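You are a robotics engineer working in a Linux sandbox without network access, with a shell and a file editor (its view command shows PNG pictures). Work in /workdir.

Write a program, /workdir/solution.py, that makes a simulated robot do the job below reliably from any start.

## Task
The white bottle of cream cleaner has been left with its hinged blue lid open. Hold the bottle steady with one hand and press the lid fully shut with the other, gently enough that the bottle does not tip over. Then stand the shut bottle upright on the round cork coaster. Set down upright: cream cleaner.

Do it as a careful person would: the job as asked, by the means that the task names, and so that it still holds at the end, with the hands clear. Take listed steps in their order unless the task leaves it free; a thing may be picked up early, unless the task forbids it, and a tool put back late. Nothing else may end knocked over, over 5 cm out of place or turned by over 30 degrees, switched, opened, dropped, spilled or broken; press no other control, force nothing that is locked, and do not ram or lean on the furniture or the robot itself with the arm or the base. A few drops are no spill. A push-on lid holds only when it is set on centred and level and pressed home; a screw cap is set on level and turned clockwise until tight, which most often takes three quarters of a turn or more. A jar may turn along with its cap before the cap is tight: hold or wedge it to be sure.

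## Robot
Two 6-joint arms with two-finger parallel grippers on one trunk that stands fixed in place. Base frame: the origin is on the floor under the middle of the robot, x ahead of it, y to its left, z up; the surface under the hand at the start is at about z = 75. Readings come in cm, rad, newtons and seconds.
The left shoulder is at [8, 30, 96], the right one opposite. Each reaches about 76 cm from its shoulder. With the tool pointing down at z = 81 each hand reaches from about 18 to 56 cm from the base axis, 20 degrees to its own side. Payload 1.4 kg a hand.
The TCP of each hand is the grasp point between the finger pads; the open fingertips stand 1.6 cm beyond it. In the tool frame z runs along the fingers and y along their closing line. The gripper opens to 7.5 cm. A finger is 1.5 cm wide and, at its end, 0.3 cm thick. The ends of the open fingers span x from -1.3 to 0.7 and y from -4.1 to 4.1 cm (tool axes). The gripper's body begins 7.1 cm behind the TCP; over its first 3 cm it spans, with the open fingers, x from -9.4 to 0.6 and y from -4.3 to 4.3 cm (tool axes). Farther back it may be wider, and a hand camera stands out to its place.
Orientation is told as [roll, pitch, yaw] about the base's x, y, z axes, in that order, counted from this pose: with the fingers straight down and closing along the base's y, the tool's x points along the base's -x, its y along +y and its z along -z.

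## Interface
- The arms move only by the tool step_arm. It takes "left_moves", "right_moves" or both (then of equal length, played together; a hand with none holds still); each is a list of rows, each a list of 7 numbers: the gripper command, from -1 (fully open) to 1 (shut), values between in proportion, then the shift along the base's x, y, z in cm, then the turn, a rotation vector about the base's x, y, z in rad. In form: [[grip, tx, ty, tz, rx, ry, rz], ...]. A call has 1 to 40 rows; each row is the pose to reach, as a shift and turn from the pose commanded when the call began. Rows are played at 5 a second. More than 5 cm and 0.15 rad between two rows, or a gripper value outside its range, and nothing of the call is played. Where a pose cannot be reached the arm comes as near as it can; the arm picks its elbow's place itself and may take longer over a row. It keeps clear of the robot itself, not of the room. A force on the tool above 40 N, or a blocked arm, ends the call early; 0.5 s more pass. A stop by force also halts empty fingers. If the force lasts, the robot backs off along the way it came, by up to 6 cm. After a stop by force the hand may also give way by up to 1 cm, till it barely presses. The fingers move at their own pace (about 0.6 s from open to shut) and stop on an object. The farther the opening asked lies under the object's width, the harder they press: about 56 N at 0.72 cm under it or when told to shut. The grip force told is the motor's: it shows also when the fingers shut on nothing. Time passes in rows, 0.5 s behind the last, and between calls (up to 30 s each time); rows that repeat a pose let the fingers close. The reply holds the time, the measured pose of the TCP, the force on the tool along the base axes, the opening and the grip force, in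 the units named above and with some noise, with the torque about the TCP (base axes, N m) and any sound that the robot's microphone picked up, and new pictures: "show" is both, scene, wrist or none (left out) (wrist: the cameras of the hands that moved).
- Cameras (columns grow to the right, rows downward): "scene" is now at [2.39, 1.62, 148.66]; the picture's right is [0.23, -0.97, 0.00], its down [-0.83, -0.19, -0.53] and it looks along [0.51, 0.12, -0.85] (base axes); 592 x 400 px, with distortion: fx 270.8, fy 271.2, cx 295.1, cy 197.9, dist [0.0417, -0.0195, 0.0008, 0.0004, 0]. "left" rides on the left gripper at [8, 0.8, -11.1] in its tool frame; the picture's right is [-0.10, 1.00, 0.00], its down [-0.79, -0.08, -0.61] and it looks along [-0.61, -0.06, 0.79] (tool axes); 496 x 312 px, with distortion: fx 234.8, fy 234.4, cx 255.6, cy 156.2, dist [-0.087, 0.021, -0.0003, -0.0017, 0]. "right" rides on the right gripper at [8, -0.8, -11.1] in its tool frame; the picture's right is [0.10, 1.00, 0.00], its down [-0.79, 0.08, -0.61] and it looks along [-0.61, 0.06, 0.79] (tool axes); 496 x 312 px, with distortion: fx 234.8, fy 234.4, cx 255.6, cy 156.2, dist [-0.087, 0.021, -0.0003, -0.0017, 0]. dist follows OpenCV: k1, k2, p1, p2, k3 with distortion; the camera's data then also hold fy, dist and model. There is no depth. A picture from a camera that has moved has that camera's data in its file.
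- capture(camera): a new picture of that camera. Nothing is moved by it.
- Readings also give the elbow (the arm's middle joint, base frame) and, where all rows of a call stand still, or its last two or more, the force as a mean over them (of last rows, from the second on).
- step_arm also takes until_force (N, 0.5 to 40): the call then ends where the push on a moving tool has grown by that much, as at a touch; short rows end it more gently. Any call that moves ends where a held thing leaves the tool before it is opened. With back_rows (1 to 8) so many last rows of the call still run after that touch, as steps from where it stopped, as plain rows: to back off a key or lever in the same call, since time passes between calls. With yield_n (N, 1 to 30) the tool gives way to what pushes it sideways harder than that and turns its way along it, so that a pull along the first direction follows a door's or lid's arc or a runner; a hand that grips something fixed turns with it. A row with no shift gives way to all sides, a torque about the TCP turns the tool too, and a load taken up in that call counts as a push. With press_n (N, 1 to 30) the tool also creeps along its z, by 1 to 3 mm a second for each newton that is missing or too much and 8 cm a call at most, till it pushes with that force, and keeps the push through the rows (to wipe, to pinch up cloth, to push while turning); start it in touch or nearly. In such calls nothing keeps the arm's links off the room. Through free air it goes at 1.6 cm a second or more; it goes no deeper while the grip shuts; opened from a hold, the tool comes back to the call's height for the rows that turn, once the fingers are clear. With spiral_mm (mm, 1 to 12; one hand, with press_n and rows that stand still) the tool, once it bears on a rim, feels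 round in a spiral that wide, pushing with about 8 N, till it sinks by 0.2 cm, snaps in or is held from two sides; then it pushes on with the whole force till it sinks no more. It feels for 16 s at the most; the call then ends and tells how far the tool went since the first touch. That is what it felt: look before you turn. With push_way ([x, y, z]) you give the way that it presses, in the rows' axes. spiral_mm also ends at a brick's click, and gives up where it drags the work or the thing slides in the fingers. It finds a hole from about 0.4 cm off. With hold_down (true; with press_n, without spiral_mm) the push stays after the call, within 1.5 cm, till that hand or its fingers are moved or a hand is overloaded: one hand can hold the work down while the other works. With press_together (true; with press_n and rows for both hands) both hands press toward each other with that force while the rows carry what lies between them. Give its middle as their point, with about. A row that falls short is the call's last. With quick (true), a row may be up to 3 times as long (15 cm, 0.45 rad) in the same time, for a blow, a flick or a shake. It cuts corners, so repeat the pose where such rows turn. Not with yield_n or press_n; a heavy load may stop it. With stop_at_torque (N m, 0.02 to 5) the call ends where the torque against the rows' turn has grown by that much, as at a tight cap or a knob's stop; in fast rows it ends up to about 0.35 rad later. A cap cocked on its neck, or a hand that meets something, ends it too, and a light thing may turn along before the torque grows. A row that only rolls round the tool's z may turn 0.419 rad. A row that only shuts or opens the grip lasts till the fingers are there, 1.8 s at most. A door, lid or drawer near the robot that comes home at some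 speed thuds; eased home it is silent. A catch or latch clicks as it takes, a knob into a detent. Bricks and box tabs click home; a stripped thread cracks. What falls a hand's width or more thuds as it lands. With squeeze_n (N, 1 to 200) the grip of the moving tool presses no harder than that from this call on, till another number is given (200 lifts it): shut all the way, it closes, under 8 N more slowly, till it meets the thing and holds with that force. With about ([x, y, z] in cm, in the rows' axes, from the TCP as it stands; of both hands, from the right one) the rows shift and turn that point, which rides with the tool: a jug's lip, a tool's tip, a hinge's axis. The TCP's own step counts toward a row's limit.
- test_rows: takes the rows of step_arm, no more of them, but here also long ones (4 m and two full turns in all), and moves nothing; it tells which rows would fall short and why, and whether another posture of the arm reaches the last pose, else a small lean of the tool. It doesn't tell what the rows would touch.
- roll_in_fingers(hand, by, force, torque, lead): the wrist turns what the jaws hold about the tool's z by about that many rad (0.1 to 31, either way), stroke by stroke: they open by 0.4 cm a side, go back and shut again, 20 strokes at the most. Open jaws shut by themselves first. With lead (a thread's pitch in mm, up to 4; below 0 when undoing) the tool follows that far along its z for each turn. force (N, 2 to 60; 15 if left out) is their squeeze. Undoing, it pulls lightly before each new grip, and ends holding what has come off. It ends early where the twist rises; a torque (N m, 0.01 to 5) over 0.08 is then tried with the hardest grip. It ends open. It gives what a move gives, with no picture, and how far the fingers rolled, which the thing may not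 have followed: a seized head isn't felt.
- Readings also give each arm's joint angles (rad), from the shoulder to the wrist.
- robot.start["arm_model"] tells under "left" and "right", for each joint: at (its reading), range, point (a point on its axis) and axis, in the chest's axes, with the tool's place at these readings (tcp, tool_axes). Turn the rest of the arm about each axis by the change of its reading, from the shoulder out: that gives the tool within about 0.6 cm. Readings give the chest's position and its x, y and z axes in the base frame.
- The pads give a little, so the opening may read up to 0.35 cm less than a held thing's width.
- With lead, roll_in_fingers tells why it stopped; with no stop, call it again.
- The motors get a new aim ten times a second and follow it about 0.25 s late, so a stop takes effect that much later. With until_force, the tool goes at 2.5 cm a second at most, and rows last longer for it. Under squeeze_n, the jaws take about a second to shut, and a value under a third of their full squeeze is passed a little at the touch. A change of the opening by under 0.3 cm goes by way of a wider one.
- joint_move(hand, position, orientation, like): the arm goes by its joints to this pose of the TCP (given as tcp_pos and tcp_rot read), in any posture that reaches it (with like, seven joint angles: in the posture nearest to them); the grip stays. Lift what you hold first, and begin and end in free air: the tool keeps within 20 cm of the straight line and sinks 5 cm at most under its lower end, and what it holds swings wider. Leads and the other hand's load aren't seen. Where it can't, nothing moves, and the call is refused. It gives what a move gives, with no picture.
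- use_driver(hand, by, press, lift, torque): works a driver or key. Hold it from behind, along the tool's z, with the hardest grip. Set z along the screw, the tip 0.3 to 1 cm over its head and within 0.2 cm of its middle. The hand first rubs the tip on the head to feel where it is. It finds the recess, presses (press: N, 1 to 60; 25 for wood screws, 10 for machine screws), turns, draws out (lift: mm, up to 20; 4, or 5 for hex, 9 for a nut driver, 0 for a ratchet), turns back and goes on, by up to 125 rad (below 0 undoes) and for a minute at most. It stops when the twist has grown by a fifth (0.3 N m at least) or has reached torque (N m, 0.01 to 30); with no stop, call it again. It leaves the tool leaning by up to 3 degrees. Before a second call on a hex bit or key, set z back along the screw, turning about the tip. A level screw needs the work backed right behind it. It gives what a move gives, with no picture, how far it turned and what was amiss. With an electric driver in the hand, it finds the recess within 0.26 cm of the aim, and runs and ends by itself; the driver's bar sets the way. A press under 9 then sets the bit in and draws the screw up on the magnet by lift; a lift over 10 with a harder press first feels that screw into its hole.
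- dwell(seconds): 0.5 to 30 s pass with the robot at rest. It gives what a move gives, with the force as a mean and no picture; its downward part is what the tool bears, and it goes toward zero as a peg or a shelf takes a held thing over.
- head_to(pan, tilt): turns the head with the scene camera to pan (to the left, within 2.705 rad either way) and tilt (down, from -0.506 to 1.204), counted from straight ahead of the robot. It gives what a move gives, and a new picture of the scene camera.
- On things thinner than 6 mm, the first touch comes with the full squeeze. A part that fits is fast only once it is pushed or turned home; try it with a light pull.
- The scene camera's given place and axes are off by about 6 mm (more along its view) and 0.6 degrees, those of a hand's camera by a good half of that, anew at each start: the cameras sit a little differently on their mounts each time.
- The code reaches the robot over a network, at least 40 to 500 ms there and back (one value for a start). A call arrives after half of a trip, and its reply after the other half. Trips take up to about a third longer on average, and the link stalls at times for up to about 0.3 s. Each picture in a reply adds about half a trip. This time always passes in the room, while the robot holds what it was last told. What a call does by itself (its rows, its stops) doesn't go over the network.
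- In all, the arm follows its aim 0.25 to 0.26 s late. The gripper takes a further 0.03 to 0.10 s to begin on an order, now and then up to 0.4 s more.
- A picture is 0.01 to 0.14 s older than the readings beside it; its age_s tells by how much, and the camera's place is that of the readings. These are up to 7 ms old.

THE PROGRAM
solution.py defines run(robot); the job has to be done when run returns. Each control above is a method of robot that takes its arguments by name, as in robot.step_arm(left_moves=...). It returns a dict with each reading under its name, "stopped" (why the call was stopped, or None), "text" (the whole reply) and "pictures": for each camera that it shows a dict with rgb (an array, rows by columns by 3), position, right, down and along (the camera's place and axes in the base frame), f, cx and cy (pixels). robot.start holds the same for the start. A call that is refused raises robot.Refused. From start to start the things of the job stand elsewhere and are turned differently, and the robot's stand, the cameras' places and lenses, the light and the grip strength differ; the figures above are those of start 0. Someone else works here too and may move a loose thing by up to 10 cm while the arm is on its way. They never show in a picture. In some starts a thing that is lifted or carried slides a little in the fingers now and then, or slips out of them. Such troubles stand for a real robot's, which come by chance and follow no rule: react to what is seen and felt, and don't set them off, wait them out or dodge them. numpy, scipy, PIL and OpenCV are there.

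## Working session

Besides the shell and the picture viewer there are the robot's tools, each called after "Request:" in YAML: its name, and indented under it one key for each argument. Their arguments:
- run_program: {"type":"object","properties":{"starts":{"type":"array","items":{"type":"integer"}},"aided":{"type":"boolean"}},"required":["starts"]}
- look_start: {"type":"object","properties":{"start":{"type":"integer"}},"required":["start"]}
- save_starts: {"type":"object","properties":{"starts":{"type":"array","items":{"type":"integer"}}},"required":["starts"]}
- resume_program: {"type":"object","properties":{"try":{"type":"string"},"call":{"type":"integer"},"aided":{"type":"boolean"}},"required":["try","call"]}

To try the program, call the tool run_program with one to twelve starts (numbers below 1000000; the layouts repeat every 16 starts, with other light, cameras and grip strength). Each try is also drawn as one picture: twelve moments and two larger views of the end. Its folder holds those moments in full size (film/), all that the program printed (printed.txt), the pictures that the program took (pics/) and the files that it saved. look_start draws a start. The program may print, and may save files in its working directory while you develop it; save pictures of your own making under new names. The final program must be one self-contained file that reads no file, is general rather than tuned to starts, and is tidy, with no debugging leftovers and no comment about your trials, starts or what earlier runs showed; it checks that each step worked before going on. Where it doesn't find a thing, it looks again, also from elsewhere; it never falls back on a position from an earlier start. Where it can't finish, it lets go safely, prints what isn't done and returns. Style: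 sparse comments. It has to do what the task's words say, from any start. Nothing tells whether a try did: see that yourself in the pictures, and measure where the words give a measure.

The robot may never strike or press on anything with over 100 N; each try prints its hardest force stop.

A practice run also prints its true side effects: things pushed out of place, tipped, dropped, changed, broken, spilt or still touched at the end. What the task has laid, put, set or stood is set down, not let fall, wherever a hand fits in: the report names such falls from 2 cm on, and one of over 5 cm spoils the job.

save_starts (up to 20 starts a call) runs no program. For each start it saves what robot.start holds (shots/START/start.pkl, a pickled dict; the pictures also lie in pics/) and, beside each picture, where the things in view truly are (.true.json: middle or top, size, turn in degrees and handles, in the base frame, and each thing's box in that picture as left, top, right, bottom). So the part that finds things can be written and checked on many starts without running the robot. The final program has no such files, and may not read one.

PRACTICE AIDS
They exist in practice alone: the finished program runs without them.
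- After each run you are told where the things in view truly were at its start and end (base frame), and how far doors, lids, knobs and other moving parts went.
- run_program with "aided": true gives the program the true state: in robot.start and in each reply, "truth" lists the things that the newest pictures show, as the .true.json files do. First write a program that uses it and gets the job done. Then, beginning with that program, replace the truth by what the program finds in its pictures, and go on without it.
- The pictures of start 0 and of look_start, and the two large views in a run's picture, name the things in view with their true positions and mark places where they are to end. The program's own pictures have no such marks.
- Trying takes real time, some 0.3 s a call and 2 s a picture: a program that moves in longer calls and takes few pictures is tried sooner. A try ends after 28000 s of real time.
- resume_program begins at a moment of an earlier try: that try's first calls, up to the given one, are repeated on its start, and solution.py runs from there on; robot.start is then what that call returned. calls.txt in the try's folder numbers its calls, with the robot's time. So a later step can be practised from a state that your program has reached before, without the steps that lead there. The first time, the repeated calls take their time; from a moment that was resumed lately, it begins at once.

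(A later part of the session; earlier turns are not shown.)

```bash
cd /workdir; cat dev/p1_vision.py
```

```text
# ---------------------------------------------------------------- vision

class View:
    """A picture freed of distortion, with its camera."""

    def __init__(self, pic, on_hand):
        self.on_hand = on_hand
        self.eye = np.array(pic["position"], float)
        self.axes = np.array([pic["right"], pic["down"], pic["along"]], float)
        self.focal = np.array([pic["f"], pic.get("fy", pic["f"])])
        self.centre = np.array([pic["cx"], pic["cy"]])
        self.size = np.array(pic["rgb"].shape[1::-1])
        K = np.array([[self.focal[0], 0, pic["cx"]], [0, self.focal[1], pic["cy"]], [0, 0, 1]])
        dist = np.array(pic.get("dist", np.zeros(5)), float)
        maps = cv2.initUndistortRectifyMap(K, dist, None, K, tuple(self.size), cv2.CV_32FC1)
        rgb = cv2.remap(pic["rgb"].astype(np.float32), *maps, cv2.INTER_CUBIC, borderMode=cv2.BORDER_REPLICATE)
        self.rgb = cv2.GaussianBlur(np.maximum(rgb, 0), (0, 0), 0.6 if on_hand else 0.4)
        r, g, b = np.log(self.rgb + 6).transpose(2, 0, 1)
        violet = np.clip((b - g) - 2.5 * np.abs(g - r) - 0.1, 0, 0.25) * 4
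        self.tones = np.dstack([r - g, b - r, g])  # redness, blueness, brightness
        self.blue = np.clip((b - r + 0.35) / 0.8, 0, 1) * (1 - violet)

    def project(self, points):
        q = (points - self.eye) @ self.axes.T
        return q[..., :2] / np.maximum(q[..., 2:], 1e-3) * self.focal + self.centre

    def ray(self, pixel):
        return np.r_[(pixel - self.centre) / self.focal, 1] @ self.axes

    def at_height(self, pixel, z):
        ray = self.ray(pixel)
        return self.eye + ray * (z - self.eye[2]) / ray[2]

    def shows(self, pixels):
        # The gripper's body fills the last sixth of a hand camera's rows.
        end = self.size * [1, 0.83 if self.on_hand else 1] - 3
        return ((pixels > 2) & (pixels < end)).all(-1)


def sample(image, pixels):
    pixels = pixels.astype(np.float32)
    return cv2.remap(image, pixels[..., 0], pixels[..., 1], cv2.INTER_LINEAR, borderMode=cv2.BORDER_REPLICATE)


@dataclass
class Bottle:
    foot: np.ndarray
    R: np.ndarray
    lid: float
    match: float = 0.0  # share of the blue outline that the picture bears out
    score: float = 0.0

    def point(self, local):
        return self.foot + np.asarray(local, float) @ self.R.T

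    @property
    def yaw(self):
        return bearing(self.R[:, 0])

    @property
    def tilt(self):
        return float(np.arccos(np.clip(self.R[2, 2], -1, 1)))


def on_lid(local, lid):
    """Where points of the shut lid lie when it is open by `lid`."""
    return HINGE + (local - HINGE) @ turn([-lid, 0, 0]).T


def body_mesh():
    z = np.r_[np.arange(0.3, 14, 0.5), np.arange(14.2, 18.4, 0.4)]
    a, b, n = (np.interp(z, BODY[:, 0], BODY[:, k])[:, None] for k in (1, 2, 3))
    t = np.linspace(0, 2 * np.pi, 72, endpoint=False)
    r = (np.abs(np.cos(t)) ** n + np.abs(np.sin(t)) ** n) ** (-1 / n)
    points = np.stack([a * r * np.cos(t), b * r * np.sin(t), z[:, None] + 0 * r], -1)
    around = np.roll(points, -1, 1) - np.roll(points, 1, 1)
    return points, unit(np.cross(around, np.gradient(points, axis=0))), unit(around)


def label_edges():
    """Points on the labels' borders, with tangent, direction out of the blue and surface normal."""
    _, a, b, n = BODY[1]
    edges = []
    for face, w, low, high, blue in LABELS:
        def surface(x, z):
            x, z = np.broadcast_arrays(x, z)
            return np.stack([x, face * b * (1 - np.abs(x / a) ** n) ** (1 / n), z], -1)
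        across = np.arange(-w + 0.25, w, 0.5)
        upward = np.arange(low + 0.25, high, 0.5)
        for x, z, dx, dz in ((across, low, 0, -1), (across, high, 0, 1), (w, upward, 1, 0), (-w, upward, -1, 0)):
            p = surface(x, z)
            out = unit(surface(x + dx * 0.01, z + dz * 0.01) - p)
            along = unit(surface(x + dz * 0.01, z + dx * 0.01) - p)
            normal = unit(np.cross(along, out))
            edges.append(np.stack([p, along, blue * out, normal * np.sign(normal[:, 1:2]) * face]))
    return np.concatenate(edges, 1)


MESH, LABEL_EDGES = body_mesh(), label_edges()
RIM = level(np.linspace(0, 2 * np.pi, 32, endpoint=False))


def disc_outline(eye, low, high, on_neck):
    """Outline of the collar or the shut lid: points, tangents, outward directions."""
    middle = UP * (low + high) / 2
    front = RIM @ eye > CAP_RADIUS
    parts = []
    for z, side in ((low, -1), (high, 1)):
        face_shows = (eye[2] - z) * side > 0 and not (on_neck and side < 0)
        rim = RIM[front != face_shows]
        parts.append((CAP_RADIUS * rim + z * UP, np.cross(UP, rim), rim if face_shows else 0 * rim + side * UP))
    if norm(eye[:2]) > 0.5 * norm(eye - middle):
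        for side in (-1, 1):
            out = np.tile(level(bearing(eye) + side * np.arccos(CAP_RADIUS / norm(eye[:2]))), (3, 1))
            parts.append((CAP_RADIUS * out + np.linspace(low, high, 5)[1:-1, None] * UP, 0 * out + UP, out))
    return [np.concatenate(column) for column in zip(*parts)]


def covered(pixels, outline_pixels):
    hull = cv2.convexHull(outline_pixels.astype(np.float32))[:, 0]
    side = np.roll(hull, -1, 0) - hull
    inward = unit(np.column_stack([-side[:, 1], side[:, 0]]))
    return (((pixels[:, None] - hull) * inward).sum(-1) > -1.0).all(1)


def outline(view, bottle):
    """The bottle's visible edges: points, their pixels, outward normals in the picture, parts."""
    eye = bottle.R.T @ (view.eye - bottle.foot)
    points, normals, around = MESH
    facing = (normals * (eye - points)).sum(-1)
    row, col = np.nonzero(facing * np.roll(facing, -1, 1) < 0)
    nxt = (col + 1) % facing.shape[1]
    share = (facing[row, col] / (facing[row, col] - facing[row, nxt]))[:, None]
    p, n = (m[row, col] * (1 - share) + m[row, nxt] * share for m in (points, normals))
    foot = (facing[0] > 0.2 * norm(eye)).nonzero()[0][::3]
    body = [np.r_[p, points[0, foot] * [1, 1, 0.5]], np.r_[np.cross(n, eye - p), around[0, foot]], np.r_[n, 0 * points[0, foot] - UP]]
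    seen = (LABEL_EDGES[3] * unit(eye - LABEL_EDGES[0])).sum(-1) > 0.25
    swing = turn([-bottle.lid, 0, 0])
    p, along, out = disc_outline(on_lid(eye, -bottle.lid), *LID, False)
    parts = [body, LABEL_EDGES[:3, seen], disc_outline(eye, *COLLAR, True),
             [on_lid(p, bottle.lid), along @ swing.T, out @ swing.T]]
    part = np.concatenate([np.full(len(edges[0]), k) for k, edges in enumerate(parts)])
    p, along, out = (np.concatenate(column) for column in zip(*parts))
    plane = np.cross(along, p - eye)
    plane *= np.sign((plane * out).sum(-1, keepdims=True))
    p = bottle.point(p)
    pixels = view.project(p)
    keep = view.shows(pixels)
    for cover in (ON_COLLAR, ON_LID):
        keep &= (part == cover) | ~covered(pixels, pixels[part == cover])
    normal = unit((plane @ bottle.R.T @ view.axes.T)[:, :2])
    return p[keep], pixels[keep], normal[keep], part[keep]


def blue_step(inside, outside, part):
    """How well a change of colour suits a blue edge; the labels' thin lines show paler."""
    return np.clip((inside - outside - 0.03) * np.where(part == ON_LABEL, 6.0, 2.2), 0, 1)


def find_edges(view, pixels, normal, part, reach):
    """How far along its normal each edge truly lies, and how clearly it shows."""
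    steps = np.arange(-reach - 2, reach + 2.01, 0.5)
    lines = pixels[:, None] + normal[:, None] * steps[:, None]
    colour, blue = sample(view.rgb, lines), sample(view.blue, lines)
    slope = np.linalg.norm(colour[:, 5:-3] - colour[:, 3:-5], axis=2)
    inside, outside = np.maximum(blue[:, 1:-7], blue[:, 3:-5]), blue[:, 7:-1]
    kind = np.where(part[:, None] == ON_BODY, 0.5 * (outside < 0.5), blue_step(inside, outside, part[:, None]))
    strength = np.sqrt(slope) * kind * np.exp(-0.5 * (steps[4:-4] / reach) ** 2)
    rows, last = np.arange(len(part)), slope.shape[1] - 2
    best = np.clip(strength.argmax(1), 1, last)
    for _ in range(2):
        here = slope[rows, best]
        best = np.clip(best + (slope[rows, best + 1] > here) - (slope[rows, best - 1] > here), 1, last)
    a, b, c = (slope[rows, best + k] for k in (-1, 0, 1))
    offset = steps[4:-4][best] + 0.5 * np.clip(0.5 * (a - c) / np.minimum(a - 2 * b + c, -1e-6), -1, 1)
    return offset, np.clip(strength.max(1) / 3, 0, 1)


@dataclass
class Doubt:
    """How far the bottle may differ from what is expected."""
    tilt: float = deg(3.5)
    yaw: float = deg(4)
    height: float = 0.5
    lid: float = deg(30)


def refine(view, bottle, expected, doubt, reaches):
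    """Fit the bottle's pose and lid angle to the picture's edges."""
    spread = np.array([doubt.tilt, doubt.tilt, doubt.yaw, doubt.height, doubt.lid])
    eye_height = (view.eye - expected.foot) @ expected.R[:, 2]
    damping = np.diag(np.array([0.5, 0.5, 0.5, 5, 5, 5, 5]) ** 2)
    for reach in reaches:
        p, pixels, normal, part = outline(view, bottle)
        if (part != ON_BODY).sum() < 12:
            return replace(bottle, match=0.0, score=-np.inf)
        offset, weight = find_edges(view, pixels, normal, part, reach)
        depth = (p - view.eye) @ view.axes[2]
        slant = ((pixels - view.centre) * normal).sum(1, keepdims=True)
        pull = np.c_[normal * view.focal, -slant] @ view.axes / depth[:, None]
        pivot, up = bottle.point(15 * UP), bottle.R[:, 2]
        swing = np.cross(-bottle.R[:, 0], p - bottle.point(HINGE)) * (part == ON_LID)[:, None]
        J = np.c_[pull, np.cross(p - pivot, pull), (swing * pull).sum(1)]
        prior = np.zeros((5, 7))
        prior[:3, 3:6], prior[3, :6], prior[4, 6] = np.eye(3), np.r_[-up, np.cross(up, view.eye - pivot)], 1
        prior /= spread[:, None]
        miss = np.r_[rotvec(expected.R @ bottle.R.T), eye_height - (view.eye - bottle.foot) @ up,
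                     expected.lid - bottle.lid] / spread
        step, scale = np.zeros(7), max(0.6, reach / 4)
        for slack in (2, 1, 1, 1):
            w = 0.6 * weight ** 2 / (1 + ((offset - J @ step) / (scale * slack)) ** 2)
            step = np.linalg.solve((J.T * w) @ J + prior.T @ prior + damping, J.T @ (w * offset) + prior.T @ miss)
        R = turn(step[3:6]) @ bottle.R
        bottle = Bottle(pivot + step[:3] - 15 * R[:, 2], R, float(np.clip(bottle.lid + step[6], -0.1, 2.7)))
    support = weight * np.exp(-0.5 * (offset - J @ step) ** 2)
    return replace(bottle, match=float(support[part != ON_BODY].mean()),
                   score=float((support - 0.3).sum() - 0.25 * miss @ miss))


def slide(view, bottle, reach, stride):
    """Shift the bottle across the view to where its blue edges fit best."""
    _, pixels, normal, part = outline(view, bottle)
    blue = part != ON_BODY
    if blue.sum() < 12:
        return replace(bottle, score=-np.inf)
    grid = np.arange(-reach, reach + 0.01, stride)
    shifts = np.stack(np.meshgrid(grid, grid), -1).reshape(-1, 2)
    at, out = pixels[blue] + shifts[:, None], normal[blue] * stride
    contrast = blue_step(sample(view.blue, at - 0.9 * out), sample(view.blue, at + 1.4 * out), part[blue])
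    scores = (contrast - 0.3) @ np.where(part[blue] == ON_LABEL, 0.6, 1.0)
    depth = (bottle.point(19 * UP) - view.eye) @ view.axes[2]
    shift = shifts[scores.argmax()] / view.focal * depth @ view.axes[:2]
    return replace(bottle, foot=bottle.foot + shift, score=float(scores.max()))


def best_of(bottles, count):
    return sorted(bottles, key=lambda b: -b.score)[:count]


def find_bottle(view):
    """Search a picture of the scene camera for the bottle standing on the table."""
    mask = ((view.tones[..., 1] > 0.35) & (view.blue > 0.6)).astype(np.uint8)
    _, _, stats, centres = cv2.connectedComponentsWithStats(cv2.dilate(mask, np.ones((3, 3), np.uint8)))
    found = []
    for area, centre in zip(stats[1:, 4], centres[1:]):
        cap = view.at_height(centre, TABLE + LID[1])
        scale = view.focal[0] / norm(cap - view.eye)
        if view.ray(centre)[2] > -0.2 or not (10 < cap[0] and norm(cap[:2]) < 90 and 6 < area / scale ** 2 < 60):
            continue
        foot = np.r_[cap[:2], TABLE]
        guesses = [slide(view, Bottle(foot, turn(yaw * UP), lid), 9, 1.0)
                   for yaw in deg(np.arange(0, 360, 20)) for lid in deg([0, 45, 85, 130])]
        for guess in best_of(guesses, 8):
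            cap = view.at_height(view.project(guess.point(19 * UP)), TABLE + 19)
            guess = replace(guess, foot=cap - 19 * UP)
            found.append(refine(view, guess, guess, Doubt(deg(0.5), deg(30), 0.1), (3, 3, 2, 2, 2, 2)))
    found = [b for b in found if b.match > 0.35]
    return best_of(found, 1)[0] if found else None


def track_bottle(view, expected, reach, doubt):
    """Find the bottle up to `reach` pixels from where it is expected."""
    pivot = expected.point(19 * UP)
    sight = unit(pivot - view.eye)
    stride, reaches = (2.0, (6, 5, 4, 3, 3, 2, 2)) if view.on_hand else (1.0, (3, 3, 2, 2, 2, 2))
    guesses = []
    for roll, yaw, farther in itertools.product((-1, 0, 1), repeat=3):
        R = turn(roll * doubt.tilt * sight) @ expected.R @ turn(yaw * 1.5 * doubt.yaw * UP)
        foot = pivot + farther * 1.5 * sight - 19 * R[:, 2]
        guesses.append(slide(view, Bottle(foot, R, expected.lid), reach, stride))
    best = best_of([refine(view, b, expected, doubt, reaches) for b in best_of(guesses, 4) + [expected]], 1)[0]
    return best if best.match > 0.33 else None


def cork_rim(inside, outside):
    """Whether the tones on the two sides of an edge are those of cork on the table."""
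    step = inside - outside
    return ((step[..., 0] > 0.12) & (step[..., 0] < 0.4) & (step[..., 1] < -0.2) & (np.abs(step[..., 2]) < 0.4)
            & (outside[..., 0] < 0.2) & (outside[..., 1] < -0.15))


def find_coaster(view, near=None, within=4.0):
    """Top middle of the coaster, anywhere in reach or close to `near`; None if it isn't seen."""
    cell, border = 0.4, COASTER_RADIUS + 1
    low, high = ((10, -65), (92, 65)) if near is None else (near[:2] - within - border, near[:2] + within + border)
    x, y = np.meshgrid(np.arange(low[0], high[0], cell), np.arange(low[1], high[1], cell))
    grid = np.dstack([x, y, 0 * x + TABLE + COASTER_HEIGHT])
    pixels = view.project(grid)
    tones = sample(view.tones, pixels) * view.shows(pixels)[..., None]
    spokes = level(np.linspace(0, 2 * np.pi, 48, endpoint=False))
    votes = np.zeros_like(x)
    for spoke in spokes:
        deep, inside, outside = (np.roll(tones, -np.round(spoke[1::-1] * (COASTER_RADIUS + r) / cell).astype(int), (0, 1))
                                 for r in (-1.8, -0.7, 0.7))
        votes += (cork_rim(inside, outside) & cork_rim(deep, outside)) / len(spokes)
    edge = int(border / cell)
    votes = cv2.GaussianBlur(votes, (0, 0), 0.7)[edge:-edge, edge:-edge]
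    if votes.max() < 0.25:
        return None
    centre = grid[edge:-edge, edge:-edge].reshape(-1, 3)[votes.argmax()]
    radii = COASTER_RADIUS + np.linspace(-1.1, 1.1, 23)
    for _ in range(4):
        profile = sample(view.tones, view.project(centre + spokes[:, None] * radii[:, None]))
        inside, outside = profile[:, :4].mean(1), profile[:, -4:].mean(1)
        good = cork_rim(inside, outside)
        cork = np.clip((profile[good, :, 0] - outside[good, :1]) / (inside - outside)[good, :1], 0, 1)
        offset, A = (cork.mean(1) - 0.5) * 2.3, spokes[good, :2]
        w = 1 / (1 + (offset / 0.3) ** 2)
        centre = centre + np.r_[np.linalg.solve((A.T * w) @ A + 0.1 * np.eye(2), A.T @ (w * offset)), 0]
    return centre if (np.abs(offset) < 0.4).sum() > (0.42 if near is None else 0.28) * len(spokes) else None
```

```bash
cd /workdir; cat runs/005_start0/printed.txt | cut -c1-230; cat dev/t_fric.py dev/tr.py; ls runs/005_start0
```

```text
#1 left move err [ 0.04 -0.1  -0.1 ] [0.08 0.31 0.08] None
#2 right move err [ 0.07  0.08 -0.05] [ 0.08  0.42 -0.09] None
#3 survey foot [45.49  0.14 74.81] yaw 168.6 up [0.2 0.2] lid 77.6 m 0.66 s 75 [41.23 15.18 75.6 ]
#3 plan left -1 0 5.12
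#4 left move err [-0.21  0.42 -0.06] [ 0.74 -0.05 -0.52] None
#5 first foot [46.51 -0.2  76.11] yaw 166.8 up [-0.8  1.9] lid 79.8 m 0.83 s 81
#6 left move err [-0.05 -0.22  0.23] [-0.79 -0.16  0.5 ] None
#7 at 8 foot [46.36  0.44 76.1 ] yaw 166.7 up [-0.5  1.6] lid 79.8 m 0.84 s 65 miss [-0.21  0.77  0.17] 1.38
#8 left move err [ 0.31 -0.33 -0.13] [-0.02 -0.05  0.09] None
#9 at 8 foot [46.58  0.28 76.28] yaw 166.3 up [-0.6  1.8] lid 80.3 m 0.84 s 67 miss [-0.17  0.25 -0.3 ] 0.52
#10 left move err [-0.38  0.23  0.19] [ 0.24  0.11 -0.28] None
#11 at 0.0 foot [46.12  0.74 76.29] yaw 167.1 up [-0.5  1.3] lid 80.6 m 0.80 s 45 miss [-0.08  0.1   0.18] 1.14
#13 grip 4.53 17.1 foot [46.12  0.8  76.28] yaw 167.6 up [-0.5  1.3] lid 80.6 m 0.75 s 35 [-0.23  0.23 12.28]
#13 press plan 2.29 90.0 48.0
#14 right move err [ 0.1  -0.37  0.32] [ 0.4  -0.68 -0.6 ] None
#15 lid foot [47.15  1.1  75.33] yaw 166.2 up [-0.5  0.7] lid 79.2 m 0.77 s 51 [-0.78  8.71 25.21]
#16 grip 4.53 16.0 foot [46.1   0.79 76.28] yaw 167.4 up [-0.4  1.3] lid 80.6 m 0.75 s 38 [-0.24  0.22 12.29]
#17 right move err [-0.12  0.4  -0.74] [0.12 1.49 0.72] None
#18 lid foot [47.14  1.17 75.44] yaw 166.5 up [-0.8  0.4] lid 78.4 m 0.62 s 32 [ 0.16  4.5  22.9 ]
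#19 right move err [-0.18 -0.32  0.93] [ 0.52 -0.89  0.18] None
#20 lid foot [46.78  1.3  75.41] yaw 166.6 up [-0.5  0.3] lid 37.8 m 0.84 s 29 [-0.15 -0.31 23.77]
#21 right move err [0.17 0.19 0.21] [ 0.   -0.81 -0.03] None
#22 press [-0.13 -0.92 22.27] 0.21 [3.7, 1.8, 3.2] click None
#23 press [-0.14 -0.95 22.1 ] 0.39 [5.2, 1.7, 4.7] None None
#24 press [-0.17 -1.05 22.08] 0.72 [5.7, 1.9, 7.2] None None
#25 right move err [ 0.07  0.07 -1.88] [-1.3   1.22 -0.53] None
#26 after True foot [47.26  1.03 75.44] yaw 165.7 up [-0.6  0.5] lid 1.0 m 0.72 s 48
#27 right move err [ 0.08 -0.02  0.71] [-0.37 -0.29  0.73] None
#28 grip 4.53 16.0 foot [46.14  0.8  76.29] yaw 167.8 up [-0.5  1.5] lid -0.0 m 0.63 s 30 [-0.25  0.24 12.28]
#30 left move err [-0.41  0.33 -2.09] [ 1.78  2.01 -0.24] None
#31 grip 4.53 32.7 foot [45.4   1.42 76.5 ] yaw 167.4 up [ 1.2 -0.1] lid -0.0 m 0.64 s 29 [-0.21  0.21 12.3 ]
#31 carry plan 2.98 -20.0
#32 left move err [-0.54 -0.13 -0.97] [ 0.5   3.35 -0.05] None
#33 grip 4.53 32.7 foot [42.36  8.71 76.59] yaw 157.5 up [2.9 1.1] lid -0.0 m 0.63 s 30 [-0.21  0.22 12.31]
#34 left move err [-0.87  0.35 -2.02] [-0.98  5.81  1.61] None
#35 grip 4.53 33.2 foot [39.62 16.18 76.69] yaw 149.1 up [5.4 2.9] lid -0.0 m 0.62 s 32 [-0.25  0.25 12.25]
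#36 over foot [40.94 15.33 74.53] yaw 148.1 up [0.9 1. ] lid 0.1 m 0.49 s 52 None expected [39.14 15.28 75.4 ]
Trouble: the coaster isn't where it was
#37 down 0.36 0.32 [1.7, -1.7, -4.6] None None
#38 down 0.32 0.64 [0.1, -0.5, -2.4] None None
#39 down 0.26 0.94 [0.0, 0.2, -0.7] None None
#41 released foot [40.19 16.03 76.55] yaw 149.1 up [4.  3.2] lid -0.0 m 0.62 s 32
#42 left move err [0.38 0.14 0.41] [-0.21 -1.02  0.09] None
#43 left move err [-0.09  0.01  0.28] [ 0.2  -0.72 -0.6 ] None
#44 survey foot [38.99 14.69 74.88] yaw 148.0 up [ 0.2 -0.1] lid -4.9 m 0.78 s 94 [42.39 20.78 75.6 ]
#44 plan left -1 2 4.02
#45 left move err [0.23 0.07 0.1 ] [0.12 0.47 0.85] None
#46 first foot [40.66 15.01 76.11] yaw 146.0 up [-1.2  0.9] lid -0.4 m 0.87 s 49
#47 left move err [-0.12 -0.11  0.19] [ 0.26 -0.55 -0.42] None
#48 at 6 foot [40.22 15.69 76.05] yaw 147.1 up [-1. -0.] lid -0.9 m 0.82 s 38 miss [-0.49  0.13  0.18] 1.8
#49 left move err [0.15 0.09 0.04] [-0.12 -0.37 -0.37] None
#50 at 0.0 foot [39.84 15.74 76.21] yaw 148.3 up [-1.7 -0. ] lid -1.0 m 0.61 s 33 miss [-0.54 -0.38 -0.13] 1.55
#51 left move err [-0.14 -0.07 -0.5 ] [0.02 1.01 0.  ] None
#52 at 0.0 foot [39.74 15.69 76.27] yaw 147.8 up [-1.5  0.1] lid -1.0 m 0.69 s 40 miss [ 0.04  0.09 -0.57] 1.0
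#54 grip 4.53 16.0 foot [39.73 15.69 76.29] yaw 147.0 up [-1.2  0.2] lid -1.0 m 0.66 s 33 [ 0.07  0.18 11.58]
#55 grip 4.53 16.0 foot [39.71 15.69 76.28] yaw 146.8 up [-1.1  0.2] lid -1.0 m 0.67 s 33 [ 0.08  0.18 11.58]
#57 left move err [-0.96  0.39 -2.05] [1.29 3.79 0.02] None
#58 grip 4.53 33.4 foot [37.96 16.31 76.55] yaw 146.8 up [ 2.7 -1. ] lid -1.0 m 0.66 s 31 [ 0.06  0.14 11.57]
#58 carry plan 4.34 0.0
#59 left move err [-1.42 -0.17 -1.99] [-0.79  5.93  1.  ] None
#60 grip 4.53 32.9 foot [40.27 21.47 76.63] yaw 147.7 up [4.6 1.2] lid -1.0 m 0.66 s 35 [ 0.07  0.15 11.56]
#61 over foot [41.29 20.43 74.24] yaw 147.2 up [1.6 0. ] lid 0.2 m 0.48 s 49 None expected [39.83 20.41 75.34]
Trouble: the coaster isn't where it was
#62 down 0.29 0.3 [-4.2, -1.0, -2.1] None None
#63 down 0.23 0.6 [-3.1, -0.1, -1.0] None None
#64 down 0.18 0.91 [-1.1, -0.1, -0.5] None None
#66 released foot [41.23 21.24 76.12] yaw 148.7 up [-1.  -0.4] lid -1.0 m 0.44 s 13
#67 left move err [0.1  0.15 0.31] [-0.08 -1.28  0.04] None
#68 left move err [ 0.12 -0.13  0.02] [ 0.36  0.02 -0.61] None
#69 survey foot [40.26 20.06 74.88] yaw 151.3 up [ 0.2 -0.1] lid -5.7 m 0.76 s 95 None
#70 survey foot [40.45 19.7  74.88] yaw 150.7 up [0.2 0. ] lid -5.7 m 0.78 s 97 None
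#71 survey foot [40.25 20.75 74.72] yaw 150.8 up [ 0.6 -0.3] lid -4.7 m 0.80 s 100 None
#72 left move err [ 0.12  0.06 -0.33] [0.16 0.31 0.33] None
#73 right move err [-0.16  0.02 -0.11] [ 0.08 -0.32 -0.61] None
#74 survey foot [40.29 20.08 74.82] yaw 151.2 up [ 0.3 -0.1] lid -5.2 m 0.76 s 96 None
#75 survey foot [40.46 19.7  74.87] yaw 151.0 up [0.2 0.1] lid -5.6 m 0.75 s 96 None
#76 survey foot [40.24 20.75 74.81] yaw 150.8 up [ 0.5 -0.4] lid -5.4 m 0.80 s 101 None
Trouble: the coaster isn't to be seen
#77 left move err [-0.06  0.13  0.77] [-0.28 -0.49 -0.17] None
#78 right move err [ 0.07 -0.06  0.28] [-0.12 -0.21  0.51] None
#79 survey foot [40.27 20.07 74.86] yaw 151.3 up [ 0.3 -0.1] lid -5.6 m 0.78 s 98 None
#80 survey foot [40.46 19.72 74.89] yaw 151.0 up [0.1 0. ] lid -5.7 m 0.76 s 96 None
#81 survey foot [40.25 20.76 74.72] yaw 150.8 up [ 0.6 -0.3] lid -5.1 m 0.80 s 102 None
#82 left move err [-0.08 -0.23 -0.65] [0.12 0.42 0.35] None
#83 right move err [-0.07  0.02 -0.23] [ 0.    0.19 -0.29] None
#84 survey foot [40.26 20.06 74.87] yaw 151.4 up [ 0.3 -0.2] lid -5.7 m 0.78 s 99 None
#85 survey foot [40.47 19.68 74.87] yaw 150.6 up [0.1 0.1] lid -5.7 m 0.75 s 96 None
#86 survey foot [40.26 20.76 74.75] yaw 150.8 up [ 0.5 -0.3] lid -5.0 m 0.80 s 103 None
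Trouble: the coaster isn't to be seen
#87 left move err [0.15 0.06 0.55] [ 0.04 -0.49 -0.13] None
#88 right move err [0.01 0.14 0.26] [ 0.16 -0.21  0.05] None
import sys,pickle; sys.path.insert(0,'.')
from solution import *
np.set_printoptions(precision=3,suppress=True,linewidth=170)
d=sys.argv[1];L=pickle.load(open(d+'/log.pkl','rb'));st=L[0][2]
for side in sys.argv[2].split(','):
    a=Arm(st,side);Q=lambda p:a.at+a.sense*wrap(a.fold(*p)[0]-a.rest)
    meas=lambda r:(np.array(r[side+'_tcp_pos']),Rot.from_euler('xyz',r[side+'_tcp_rot']).as_matrix()@DOWN_POSE)
    aim=(np.array([40.,30*(1 if side=='left' else -1),89.]),DOWN_POSE)
    print(side,'start',Q(aim)-Q(meas(st)))
    for i,(n,kw,r) in enumerate(L):
        if n=='step_arm' and side+'_moves' in kw and i<int(sys.argv[3]):
            rows=np.array(kw[side+'_moves']);P=[aim]+[(aim[0]+x[1:4],turn(x[4:])@aim[1]) for x in rows];aim=P[-1]
            dq=Q(P[-1])-Q(P[max(0,len(P)-4)])
            print('%3d'%i,'cmd-meas',Q(aim)-Q(meas(r)),'last dq',dq,'dpos',(aim[0]-meas(r)[0]).round(1))
import sys,pickle,glob,numpy as np
d=sys.argv[1];L=pickle.load(open(d+'/log.pkl','rb'));a,b=(int(sys.argv[2]),int(sys.argv[3])) if len(sys.argv)>3 else (0,9999)
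last=None
for i,(n,kw,r) in enumerate(L):
    if not isinstance(r,dict) or not a<=i<=b or not r.get('truth') or not r.get('pictures'): continue
    t={t['name']:t for t in r['truth'] if 'centre' in t};c=t.get('cream cleaner',{})
    s=(c.get('centre'),c.get('yaw'),'tilt',c.get('tilt'),c.get('foot_top_z'),'lid',t.get('cream cleaner flip lid',{}).get('now'),t.get('cream cleaner flip lid',{}).get('centre'),'coaster',t.get('coaster',{}).get('centre'))
    if s!=last: print(i,list(r['pictures']),*s)
    last=s
calls.txt
film
film.png
log.pkl
pics
printed.txt
solution.py
```

```bash
cd /workdir; cat runs/005_start0/calls.txt | cut -c1-160 | head -100; python3 - <<'E'
import pickle
L=pickle.load(open('runs/005_start0/log.pkl','rb'))
print(L[5][0], L[5][2]['text'])
print(L[0][2]['arm_model']['left'])
E
```

```text
1 3.0 s step_arm
2 6.0 s step_arm
3 7.1 s head_to
4 11.8 s step_arm
5 11.9 s capture
6 16.4 s step_arm
7 16.5 s capture
8 17.7 s step_arm
9 17.7 s capture
10 20.3 s step_arm
11 20.4 s capture
12 24.5 s step_arm
13 24.6 s capture
14 28.9 s step_arm
15 29.0 s capture
16 29.4 s capture
17 32.6 s step_arm
18 32.6 s capture
19 36.0 s step_arm
20 36.1 s capture
21 38.1 s step_arm
22 39.2 s step_arm
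23 40.2 s step_arm
24 41.1 s step_arm
25 43.7 s step_arm
26 43.8 s capture
27 48.8 s step_arm
28 48.9 s capture
29 50.2 s step_arm
30 51.6 s step_arm
31 51.7 s capture
32 54.3 s step_arm
33 54.4 s capture
34 57.0 s step_arm
35 57.0 s capture
36 58.5 s head_to
37 60.0 s step_arm
38 61.0 s step_arm
39 62.0 s step_arm
40 64.2 s step_arm
41 64.3 s capture
42 68.5 s step_arm
43 70.6 s step_arm
44 71.9 s head_to
45 74.6 s step_arm
46 74.7 s capture
47 77.2 s step_arm
48 77.3 s capture
49 80.2 s step_arm
50 80.2 s capture
51 81.4 s step_arm
52 81.5 s capture
53 85.7 s step_arm
54 85.8 s capture
55 86.1 s capture
56 87.4 s step_arm
57 88.8 s step_arm
58 88.9 s capture
59 91.3 s step_arm
60 91.4 s capture
61 93.0 s head_to
62 94.4 s step_arm
63 95.4 s step_arm
64 96.3 s step_arm
65 98.5 s step_arm
66 98.5 s capture
67 102.3 s step_arm
68 104.4 s step_arm
69 105.8 s head_to
70 107.5 s head_to
71 109.6 s head_to
72 111.8 s step_arm
73 113.6 s step_arm
74 115.0 s head_to
75 117.4 s head_to
76 119.4 s head_to
77 121.9 s step_arm
78 123.7 s step_arm
79 125.1 s head_to
80 126.9 s head_to
81 129.1 s head_to
82 131.4 s step_arm
83 133.2 s step_arm
84 134.6 s head_to
85 136.4 s head_to
86 138.6 s head_to
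87 140.9 s step_arm
88 142.7 s step_arm
capture taken
{'at': [0.00506, 0.4653, 0.0, 1.62822, 1.04441, 1.57656, -0.00384], 'range': [[-2.58309, 3.01942], [-1.53589, 2.05949], [0.0, 0.0], [0.03491, 3.05433], [-1.53589, 1.53589], [0.03491, 3.10669], [-2.05949, 2.05949]], 'point': [[6.0, 30.0, -4.09], [8.0, 29.99, 0.0], [8.0, 29.99, 0.0], [19.84, 29.93, 23.59], [44.07, 29.8, 16.57], [48.05, 29.79, 9.18], [44.11, 29.83, 5.64]], 'axis': [[0.0, 0.0, -1.0], [0.0051, 1.0, 0.0], [0.0, 0.0, 0.0], [0.0051, 1.0, 0.0], [0.0051, 1.0, 0.0], [1.0, -0.0051, 0.0038], [-0.0038, -0.0057, 1.0]], 'slides': [False, False, False, False, False, False, False], 'tcp': [39.76, 29.94, -7.48], 'tool_axes': [[-1.0, 0.009, -0.0038], [0.0089, 0.9999, 0.0057], [0.0038, 0.0057, -1.0]]}
```

```bash
cd /workdir; python3 dev/t_fric.py runs/005_start0 left,right 100 | cut -c1-170; cat shots/0/pics/*scene.true.json | head -60
```

```text
left start [-0.004  0.008 -0.031  0.027 -0.005  0.005]
  1 cmd-meas [-0.012  0.009 -0.028  0.019 -0.015  0.001] last dq [-0.057 -0.221  0.218 -0.21  -0.056 -0.026] dpos [0.2 0.1 0.6]
  4 cmd-meas [-0.012 -0.002 -0.021  0.006 -0.012  0.006] last dq [ 0.144  0.167 -0.056 -0.112  0.11   0.05 ] dpos [ 0.4 -0.3  0.7]
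  6 cmd-meas [-0.016 -0.006 -0.016  0.015 -0.025 -0.001] last dq [-0.047  0.092 -0.006 -0.161 -0.038 -0.054] dpos [ 0.5 -0.1  0.5]
  8 cmd-meas [-0.015 -0.026 -0.     0.02  -0.026 -0.001] last dq [-0.018 -0.019  0.021  0.006 -0.024 -0.021] dpos [0.2 0.2 0.6]
 10 cmd-meas [-0.015 -0.004 -0.015  0.014 -0.022  0.006] last dq [-0.032  0.095 -0.064 -0.066 -0.029 -0.025] dpos [0.6 0.  0.4]
 12 cmd-meas [-0.012 -0.005 -0.012  0.016 -0.015  0.004] last dq [0. 0. 0. 0. 0. 0.] dpos [0.4 0.1 0.3]
 29 cmd-meas [-0.012 -0.005 -0.01   0.015 -0.015  0.006] last dq [0. 0. 0. 0. 0. 0.] dpos [0.4 0.1 0.3]
 30 cmd-meas [-0.011 -0.039 -0.022  0.014 -0.009  0.005] last dq [-0.    -0.06  -0.014  0.074 -0.     0.   ] dpos [ 0.8 -0.3  2.4]
 32 cmd-meas [-0.019 -0.046 -0.02  -0.032 -0.014 -0.001] last dq [-0.077 -0.061  0.08  -0.035 -0.125 -0.025] dpos [ 1.3 -0.1  3.3]
 34 cmd-meas [-0.016 -0.058 -0.043 -0.08  -0.04   0.003] last dq [-0.108 -0.043  0.026  0.009 -0.156 -0.03 ] dpos [ 2.2 -0.5  5.4]
 37 cmd-meas [-0.017 -0.04  -0.04  -0.101 -0.042  0.002] last dq [ 0.     0.017  0.005 -0.023  0.     0.   ] dpos [ 2.3 -0.5  5. ]
 38 cmd-meas [-0.016 -0.037 -0.036 -0.098 -0.04   0.001] last dq [ 0.     0.018  0.005 -0.023  0.     0.   ] dpos [ 2.1 -0.5  4.7]
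 39 cmd-meas [-0.016 -0.04  -0.036 -0.079 -0.039  0.001] last dq [ 0.     0.018  0.005 -0.023  0.     0.   ] dpos [ 1.9 -0.4  4.4]
 40 cmd-meas [-0.017 -0.028 -0.026  0.033 -0.019  0.004] last dq [0. 0. 0. 0. 0. 0.] dpos [0.6 0.2 1.2]
 42 cmd-meas [-0.01   0.018 -0.036  0.021 -0.014 -0.003] last dq [-0.071 -0.049 -0.065  0.187 -0.048 -0.076] dpos [0.3 0.1 0.8]
 43 cmd-meas [-0.003  0.023 -0.04   0.027 -0.001  0.011] last dq [ 0.009  0.167 -0.176  0.073  0.187  0.086] dpos [0.3 0.1 0.6]
 45 cmd-meas [-0.012  0.007 -0.022  0.017 -0.021 -0.007] last dq [ 0.197 -0.013  0.045 -0.06  -0.023 -0.015] dpos [ 0.1 -0.   0.5]
 47 cmd-meas [-0.017  0.013 -0.022  0.019 -0.024  0.001] last dq [-0.04   0.029  0.121 -0.245 -0.069 -0.003] dpos [0.2 0.1 0.3]
 49 cmd-meas [-0.006 -0.028 -0.013  0.054 -0.009  0.01 ] last dq [ 0.015  0.227  0.009 -0.293  0.015  0.023] dpos [0.1 0.  0.2]
 51 cmd-meas [-0.01  -0.044 -0.012  0.052 -0.011  0.005] last dq [ 0.028 -0.023  0.031 -0.015  0.054  0.012] dpos [0.2 0.1 0.7]
 53 cmd-meas [-0.016 -0.036 -0.014  0.05  -0.022  0.005] last dq [0. 0. 0. 0. 0. 0.] dpos [0.3 0.1 0.6]
 56 cmd-meas [-0.015 -0.036 -0.014  0.051 -0.021  0.005] last dq [0. 0. 0. 0. 0. 0.] dpos [0.2 0.1 0.6]
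 57 cmd-meas [-0.012 -0.056 -0.034  0.021 -0.019  0.007] last dq [ 0.001 -0.126 -0.023  0.149  0.001  0.   ] dpos [ 1.2 -0.3  2.6]
 59 cmd-meas [-0.014 -0.03  -0.055 -0.082 -0.037  0.003] last dq [-0.088  0.028 -0.044  0.001 -0.087 -0.015] dpos [ 2.6 -0.1  4.6]
 62 cmd-meas [-0.011 -0.03  -0.049 -0.078 -0.032  0.005] last dq [ 0.     0.019  0.005 -0.023  0.     0.   ] dpos [ 2.4 -0.1  4.3]
 63 cmd-meas [-0.012 -0.033 -0.047 -0.062 -0.032  0.003] last dq [ 0.     0.019  0.005 -0.024  0.     0.   ] dpos [ 2.2 -0.1  4. ]
 64 cmd-meas [-0.009 -0.033 -0.043 -0.056 -0.025  0.004] last dq [ 0.     0.019  0.004 -0.024  0.     0.   ] dpos [ 2.  -0.1  3.7]
 65 cmd-meas [-0.011 -0.025 -0.02   0.03  -0.01   0.001] last dq [0. 0. 0. 0. 0. 0.] dpos [0.5 0.3 0.9]
 67 cmd-meas [-0.007  0.025 -0.042  0.027 -0.006 -0.005] last dq [ 0.01   0.025 -0.136  0.193  0.038 -0.03 ] dpos [0.4 0.1 0.6]
 68 cmd-meas [-0.013  0.018 -0.038  0.027 -0.01   0.006] last dq [-0.043  0.065 -0.054  0.018  0.134  0.122] dpos [0.3 0.3 0.6]
 72 cmd-meas [-0.005  0.024 -0.053  0.038 -0.011  0.002] last dq [-0.287  0.045 -0.142  0.187 -0.183 -0.234] dpos [0.2 0.1 0.9]
 77 cmd-meas [-0.001  0.019 -0.02   0.012 -0.007  0.007] last dq [ 0.266  0.036  0.083 -0.163  0.178  0.197] dpos [ 0.2 -0.1  0.1]
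 82 cmd-meas [-0.004  0.029 -0.05   0.029 -0.011 -0.   ] last dq [-0.279  0.042 -0.128  0.175 -0.174 -0.233] dpos [0.3 0.2 0.8]
 87 cmd-meas [-0.012  0.017 -0.023  0.017 -0.017 -0.001] last dq [ 0.26   0.043  0.073 -0.159  0.175  0.192] dpos [0.2 0.1 0.2]
right start [-0.005  0.005 -0.031  0.03   0.005  0.004]
  2 cmd-meas [-0.012  0.004 -0.025  0.019 -0.004 -0.   ] last dq [-0.058 -0.222  0.219 -0.211 -0.054 -0.027] dpos [ 0.1 -0.3  0.6]
 14 cmd-meas [ 0.001  0.023 -0.052  0.042 -0.001 -0.001] last dq [ 0.048  0.192 -0.296  0.212 -0.045 -0.169] dpos [0.1 0.1 0.4]
 17 cmd-meas [-0.004 -0.006 -0.036  0.029  0.012  0.004] last dq [-0.001 -0.028  0.132 -0.104 -0.    -0.001] dpos [ 0.2 -0.3  1.1]
 19 cmd-meas [ 0.001  0.027 -0.058  0.033  0.017  0.011] last dq [ 0.017  0.033 -0.037 -0.007  0.007  0.019] dpos [ 0.4 -0.   0.2]
 21 cmd-meas [-0.003  0.026 -0.049  0.039  0.009  0.009] last dq [ 0.004  0.006  0.02  -0.02   0.002  0.006] dpos [ 0.2 -0.2 -0. ]
 22 cmd-meas [-0.002  0.019 -0.029  0.022  0.011  0.012] last dq [ 0.    -0.004  0.022 -0.017  0.     0.   ] dpos [ 0.2 -0.2 -0.2]
 23 cmd-meas [-0.002  0.016 -0.016  0.013  0.011  0.011] last dq [ 0.    -0.004  0.021 -0.017  0.     0.   ] dpos [ 0.2 -0.2 -0.4]
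 24 cmd-meas [-0.003  0.017 -0.008  0.01   0.013  0.01 ] last dq [ 0.    -0.003  0.02  -0.016  0.     0.   ] dpos [ 0.1 -0.3 -0.8]
 25 cmd-meas [-0.008  0.002 -0.047  0.043 -0.002 -0.002] last dq [-0.051 -0.028  0.03   0.035 -0.015 -0.061] dpos [ 0.1 -0.4  1.1]
 27 cmd-meas [-0.011  0.003 -0.019  0.018  0.003  0.008] last dq [-0.079 -0.06   0.041  0.     0.071  0.083] dpos [-0.  -0.3  0.4]
 73 cmd-meas [-0.001  0.023 -0.043  0.022  0.004  0.004] last dq [-0.289  0.042 -0.131  0.172 -0.187 -0.232] dpos [ 0.3 -0.3  0.7]
 78 cmd-meas [-0.007  0.015 -0.027  0.02   0.001  0.007] last dq [ 0.267  0.048  0.078 -0.161  0.181  0.193] dpos [ 0.2 -0.2  0.4]
 83 cmd-meas [-0.     0.021 -0.038  0.018  0.004  0.01 ] last dq [-0.284  0.042 -0.137  0.18  -0.18  -0.23 ] dpos [ 0.3 -0.3  0.6]
 88 cmd-meas [-0.013  0.018 -0.028  0.018 -0.002 -0.001] last dq [ 0.267  0.044  0.079 -0.162  0.182  0.196] dpos [ 0.2 -0.4  0.3]
{"time_s": 0.0, "things": [{"name": "cream cleaner", "centre": [46.9, 0.9, 85.3], "size": [8.0, 4.6, 20.5], "yaw": 167.0, "tilt": 0, "foot_top_z": [75.0, 95.5], "box": [323, 162, 348, 220]}, {"name": "cream cleaner flip lid", "centre": [46.4, -1.1, 97.7], "handles": [[46.6, -0.4, 99.8]], "moves": "turns", "axis": [0.97, -0.22, 0.0], "pivot": [46.5, -1.0, 95.7], "now": 80.0, "shut_open": [0.0, 150.0], "box": [345, 156, 354, 174]}, {"name": "coaster", "top": [42.9, 16.1, 75.6], "size": [8.0, 8.0], "yaw": 68.0}, {"name": "coaster", "centre": [42.9, 16.1, 75.3], "size": [10.0, 10.0, 0.6], "yaw": 68.0, "tilt": 0, "foot_top_z": [75.0, 75.6], "box": [265, 196, 298, 225]}, {"name": "mug", "centre": [56.5, -30.0, 79.7], "size": [11.6, 7.8, 9.5], "yaw": -125.0, "tilt": 0, "foot_top_z": [75.0, 84.5], "handles": [[53.4, -34.4, 80.5]], "box": [417, 171, 459, 209]}, {"name": "sundries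 drawer", "centre": [44.7, -35.2, 63.8], "handles": [[25.5, -35.2, 65.7]], "moves": "slides", "axis": [-1.0, 0.0, 0.0], "now": 0.0, "shut_open": [0.0, 31.0], "box": [422, 310, 467, 323]}, {"name": "cutlery drawer", "centre": [44.7, 23.5, 63.8], "handles": [[25.5, 23.5, 65.7]], "moves": "slides", "axis": [-1.0, 0.0, 0.0], "now": 0.0, "shut_open": [0.0, 31.0], "box": [227, 263, 264, 273]}, {"name": "tea bag", "centre": [57.5, -46.5, 76.1], "corners": [[60.2, -48.5, 76.1], [58.3, -43.2, 76.1], [54.8, -44.5, 76.1], [56.7, -49.8, 76.1]], "top_z": 76.5}, {"name": "saucer", "centre": [57.5, -46.5, 76.0], "size": [15.0, 14.8, 2.0], "yaw": -90.0, "tilt": 0, "foot_top_z": [75.0, 77.0], "box": [498, 192, 522, 230]}, {"name": "sugar bowl lid", "centre": [57.0, -63.5, 82.6], "size": [7.8, 7.8, 3.6], "yaw": -90.0, "tilt": 0, "foot_top_z": [80.8, 84.4], "handles": [[57.0, -63.5, 84.0]], "box": [555, 201, 580, 224]}, {"name": "sugar bowl", "centre": [57.0, -63.5, 78.2], "size": [8.9, 8.9, 6.5], "yaw": -90.0, "tilt": 0, "foot_top_z": [75.0, 81.5], "box": [541, 202, 570, 233]}, {"name": "white tray", "centre": [72.6, 47.9, 75.8], "size": [13.6, 28.8, 1.7], "yaw": -87.0, "tilt": 0, "foot_top_z": [75.0, 76.7], "box": [189, 103, 247, 154]}, {"name": "face cloth", "centre": [72.4, 49.3, 76.4], "corners": [[85.1, 42.9, 76.5], [85.7, 54.9, 77.3], [60.0, 55.2, 78.3], [59.5, 43.4, 76.3]], "top_z": 78.3, "own_corners": [[58.9, 44.6, 77.3], [59.1, 53.7, 77.3], [85.3, 53.6, 77.0], [85.0, 44.4, 76.7]], "lies_open": 0.36, "box": [186, 121, 235, 153]}, {"name": "kettle lid", "centre": [79.1, 19.7, 92.5], "size": [11.4, 11.9, 5.2], "yaw": -13.0, "tilt": 0, "foot_top_z": [89.9, 95.1], "handles": [[79.1, 19.8, 94.3]], "box": [278, 74, 315, 101]}, {"name": "kettle base", "centre": [78.9, 19.8, 76.1], "size":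 [10.6, 10.6, 2.2], "yaw": -13.0, "tilt": 0, "foot_top_z": [75.0, 77.1], "box": [285, 133, 308, 139]}, {"name": "steel kettle", "centre": [81.6, 19.2, 85.2], "size": [16.8, 11.3, 17.9], "yaw": -13.0, "tilt": 0, "foot_top_z": [76.3, 94.1], "handles": [[88.7, 17.5, 86.8]], "box": [280, 70, 314, 137]}]}
```

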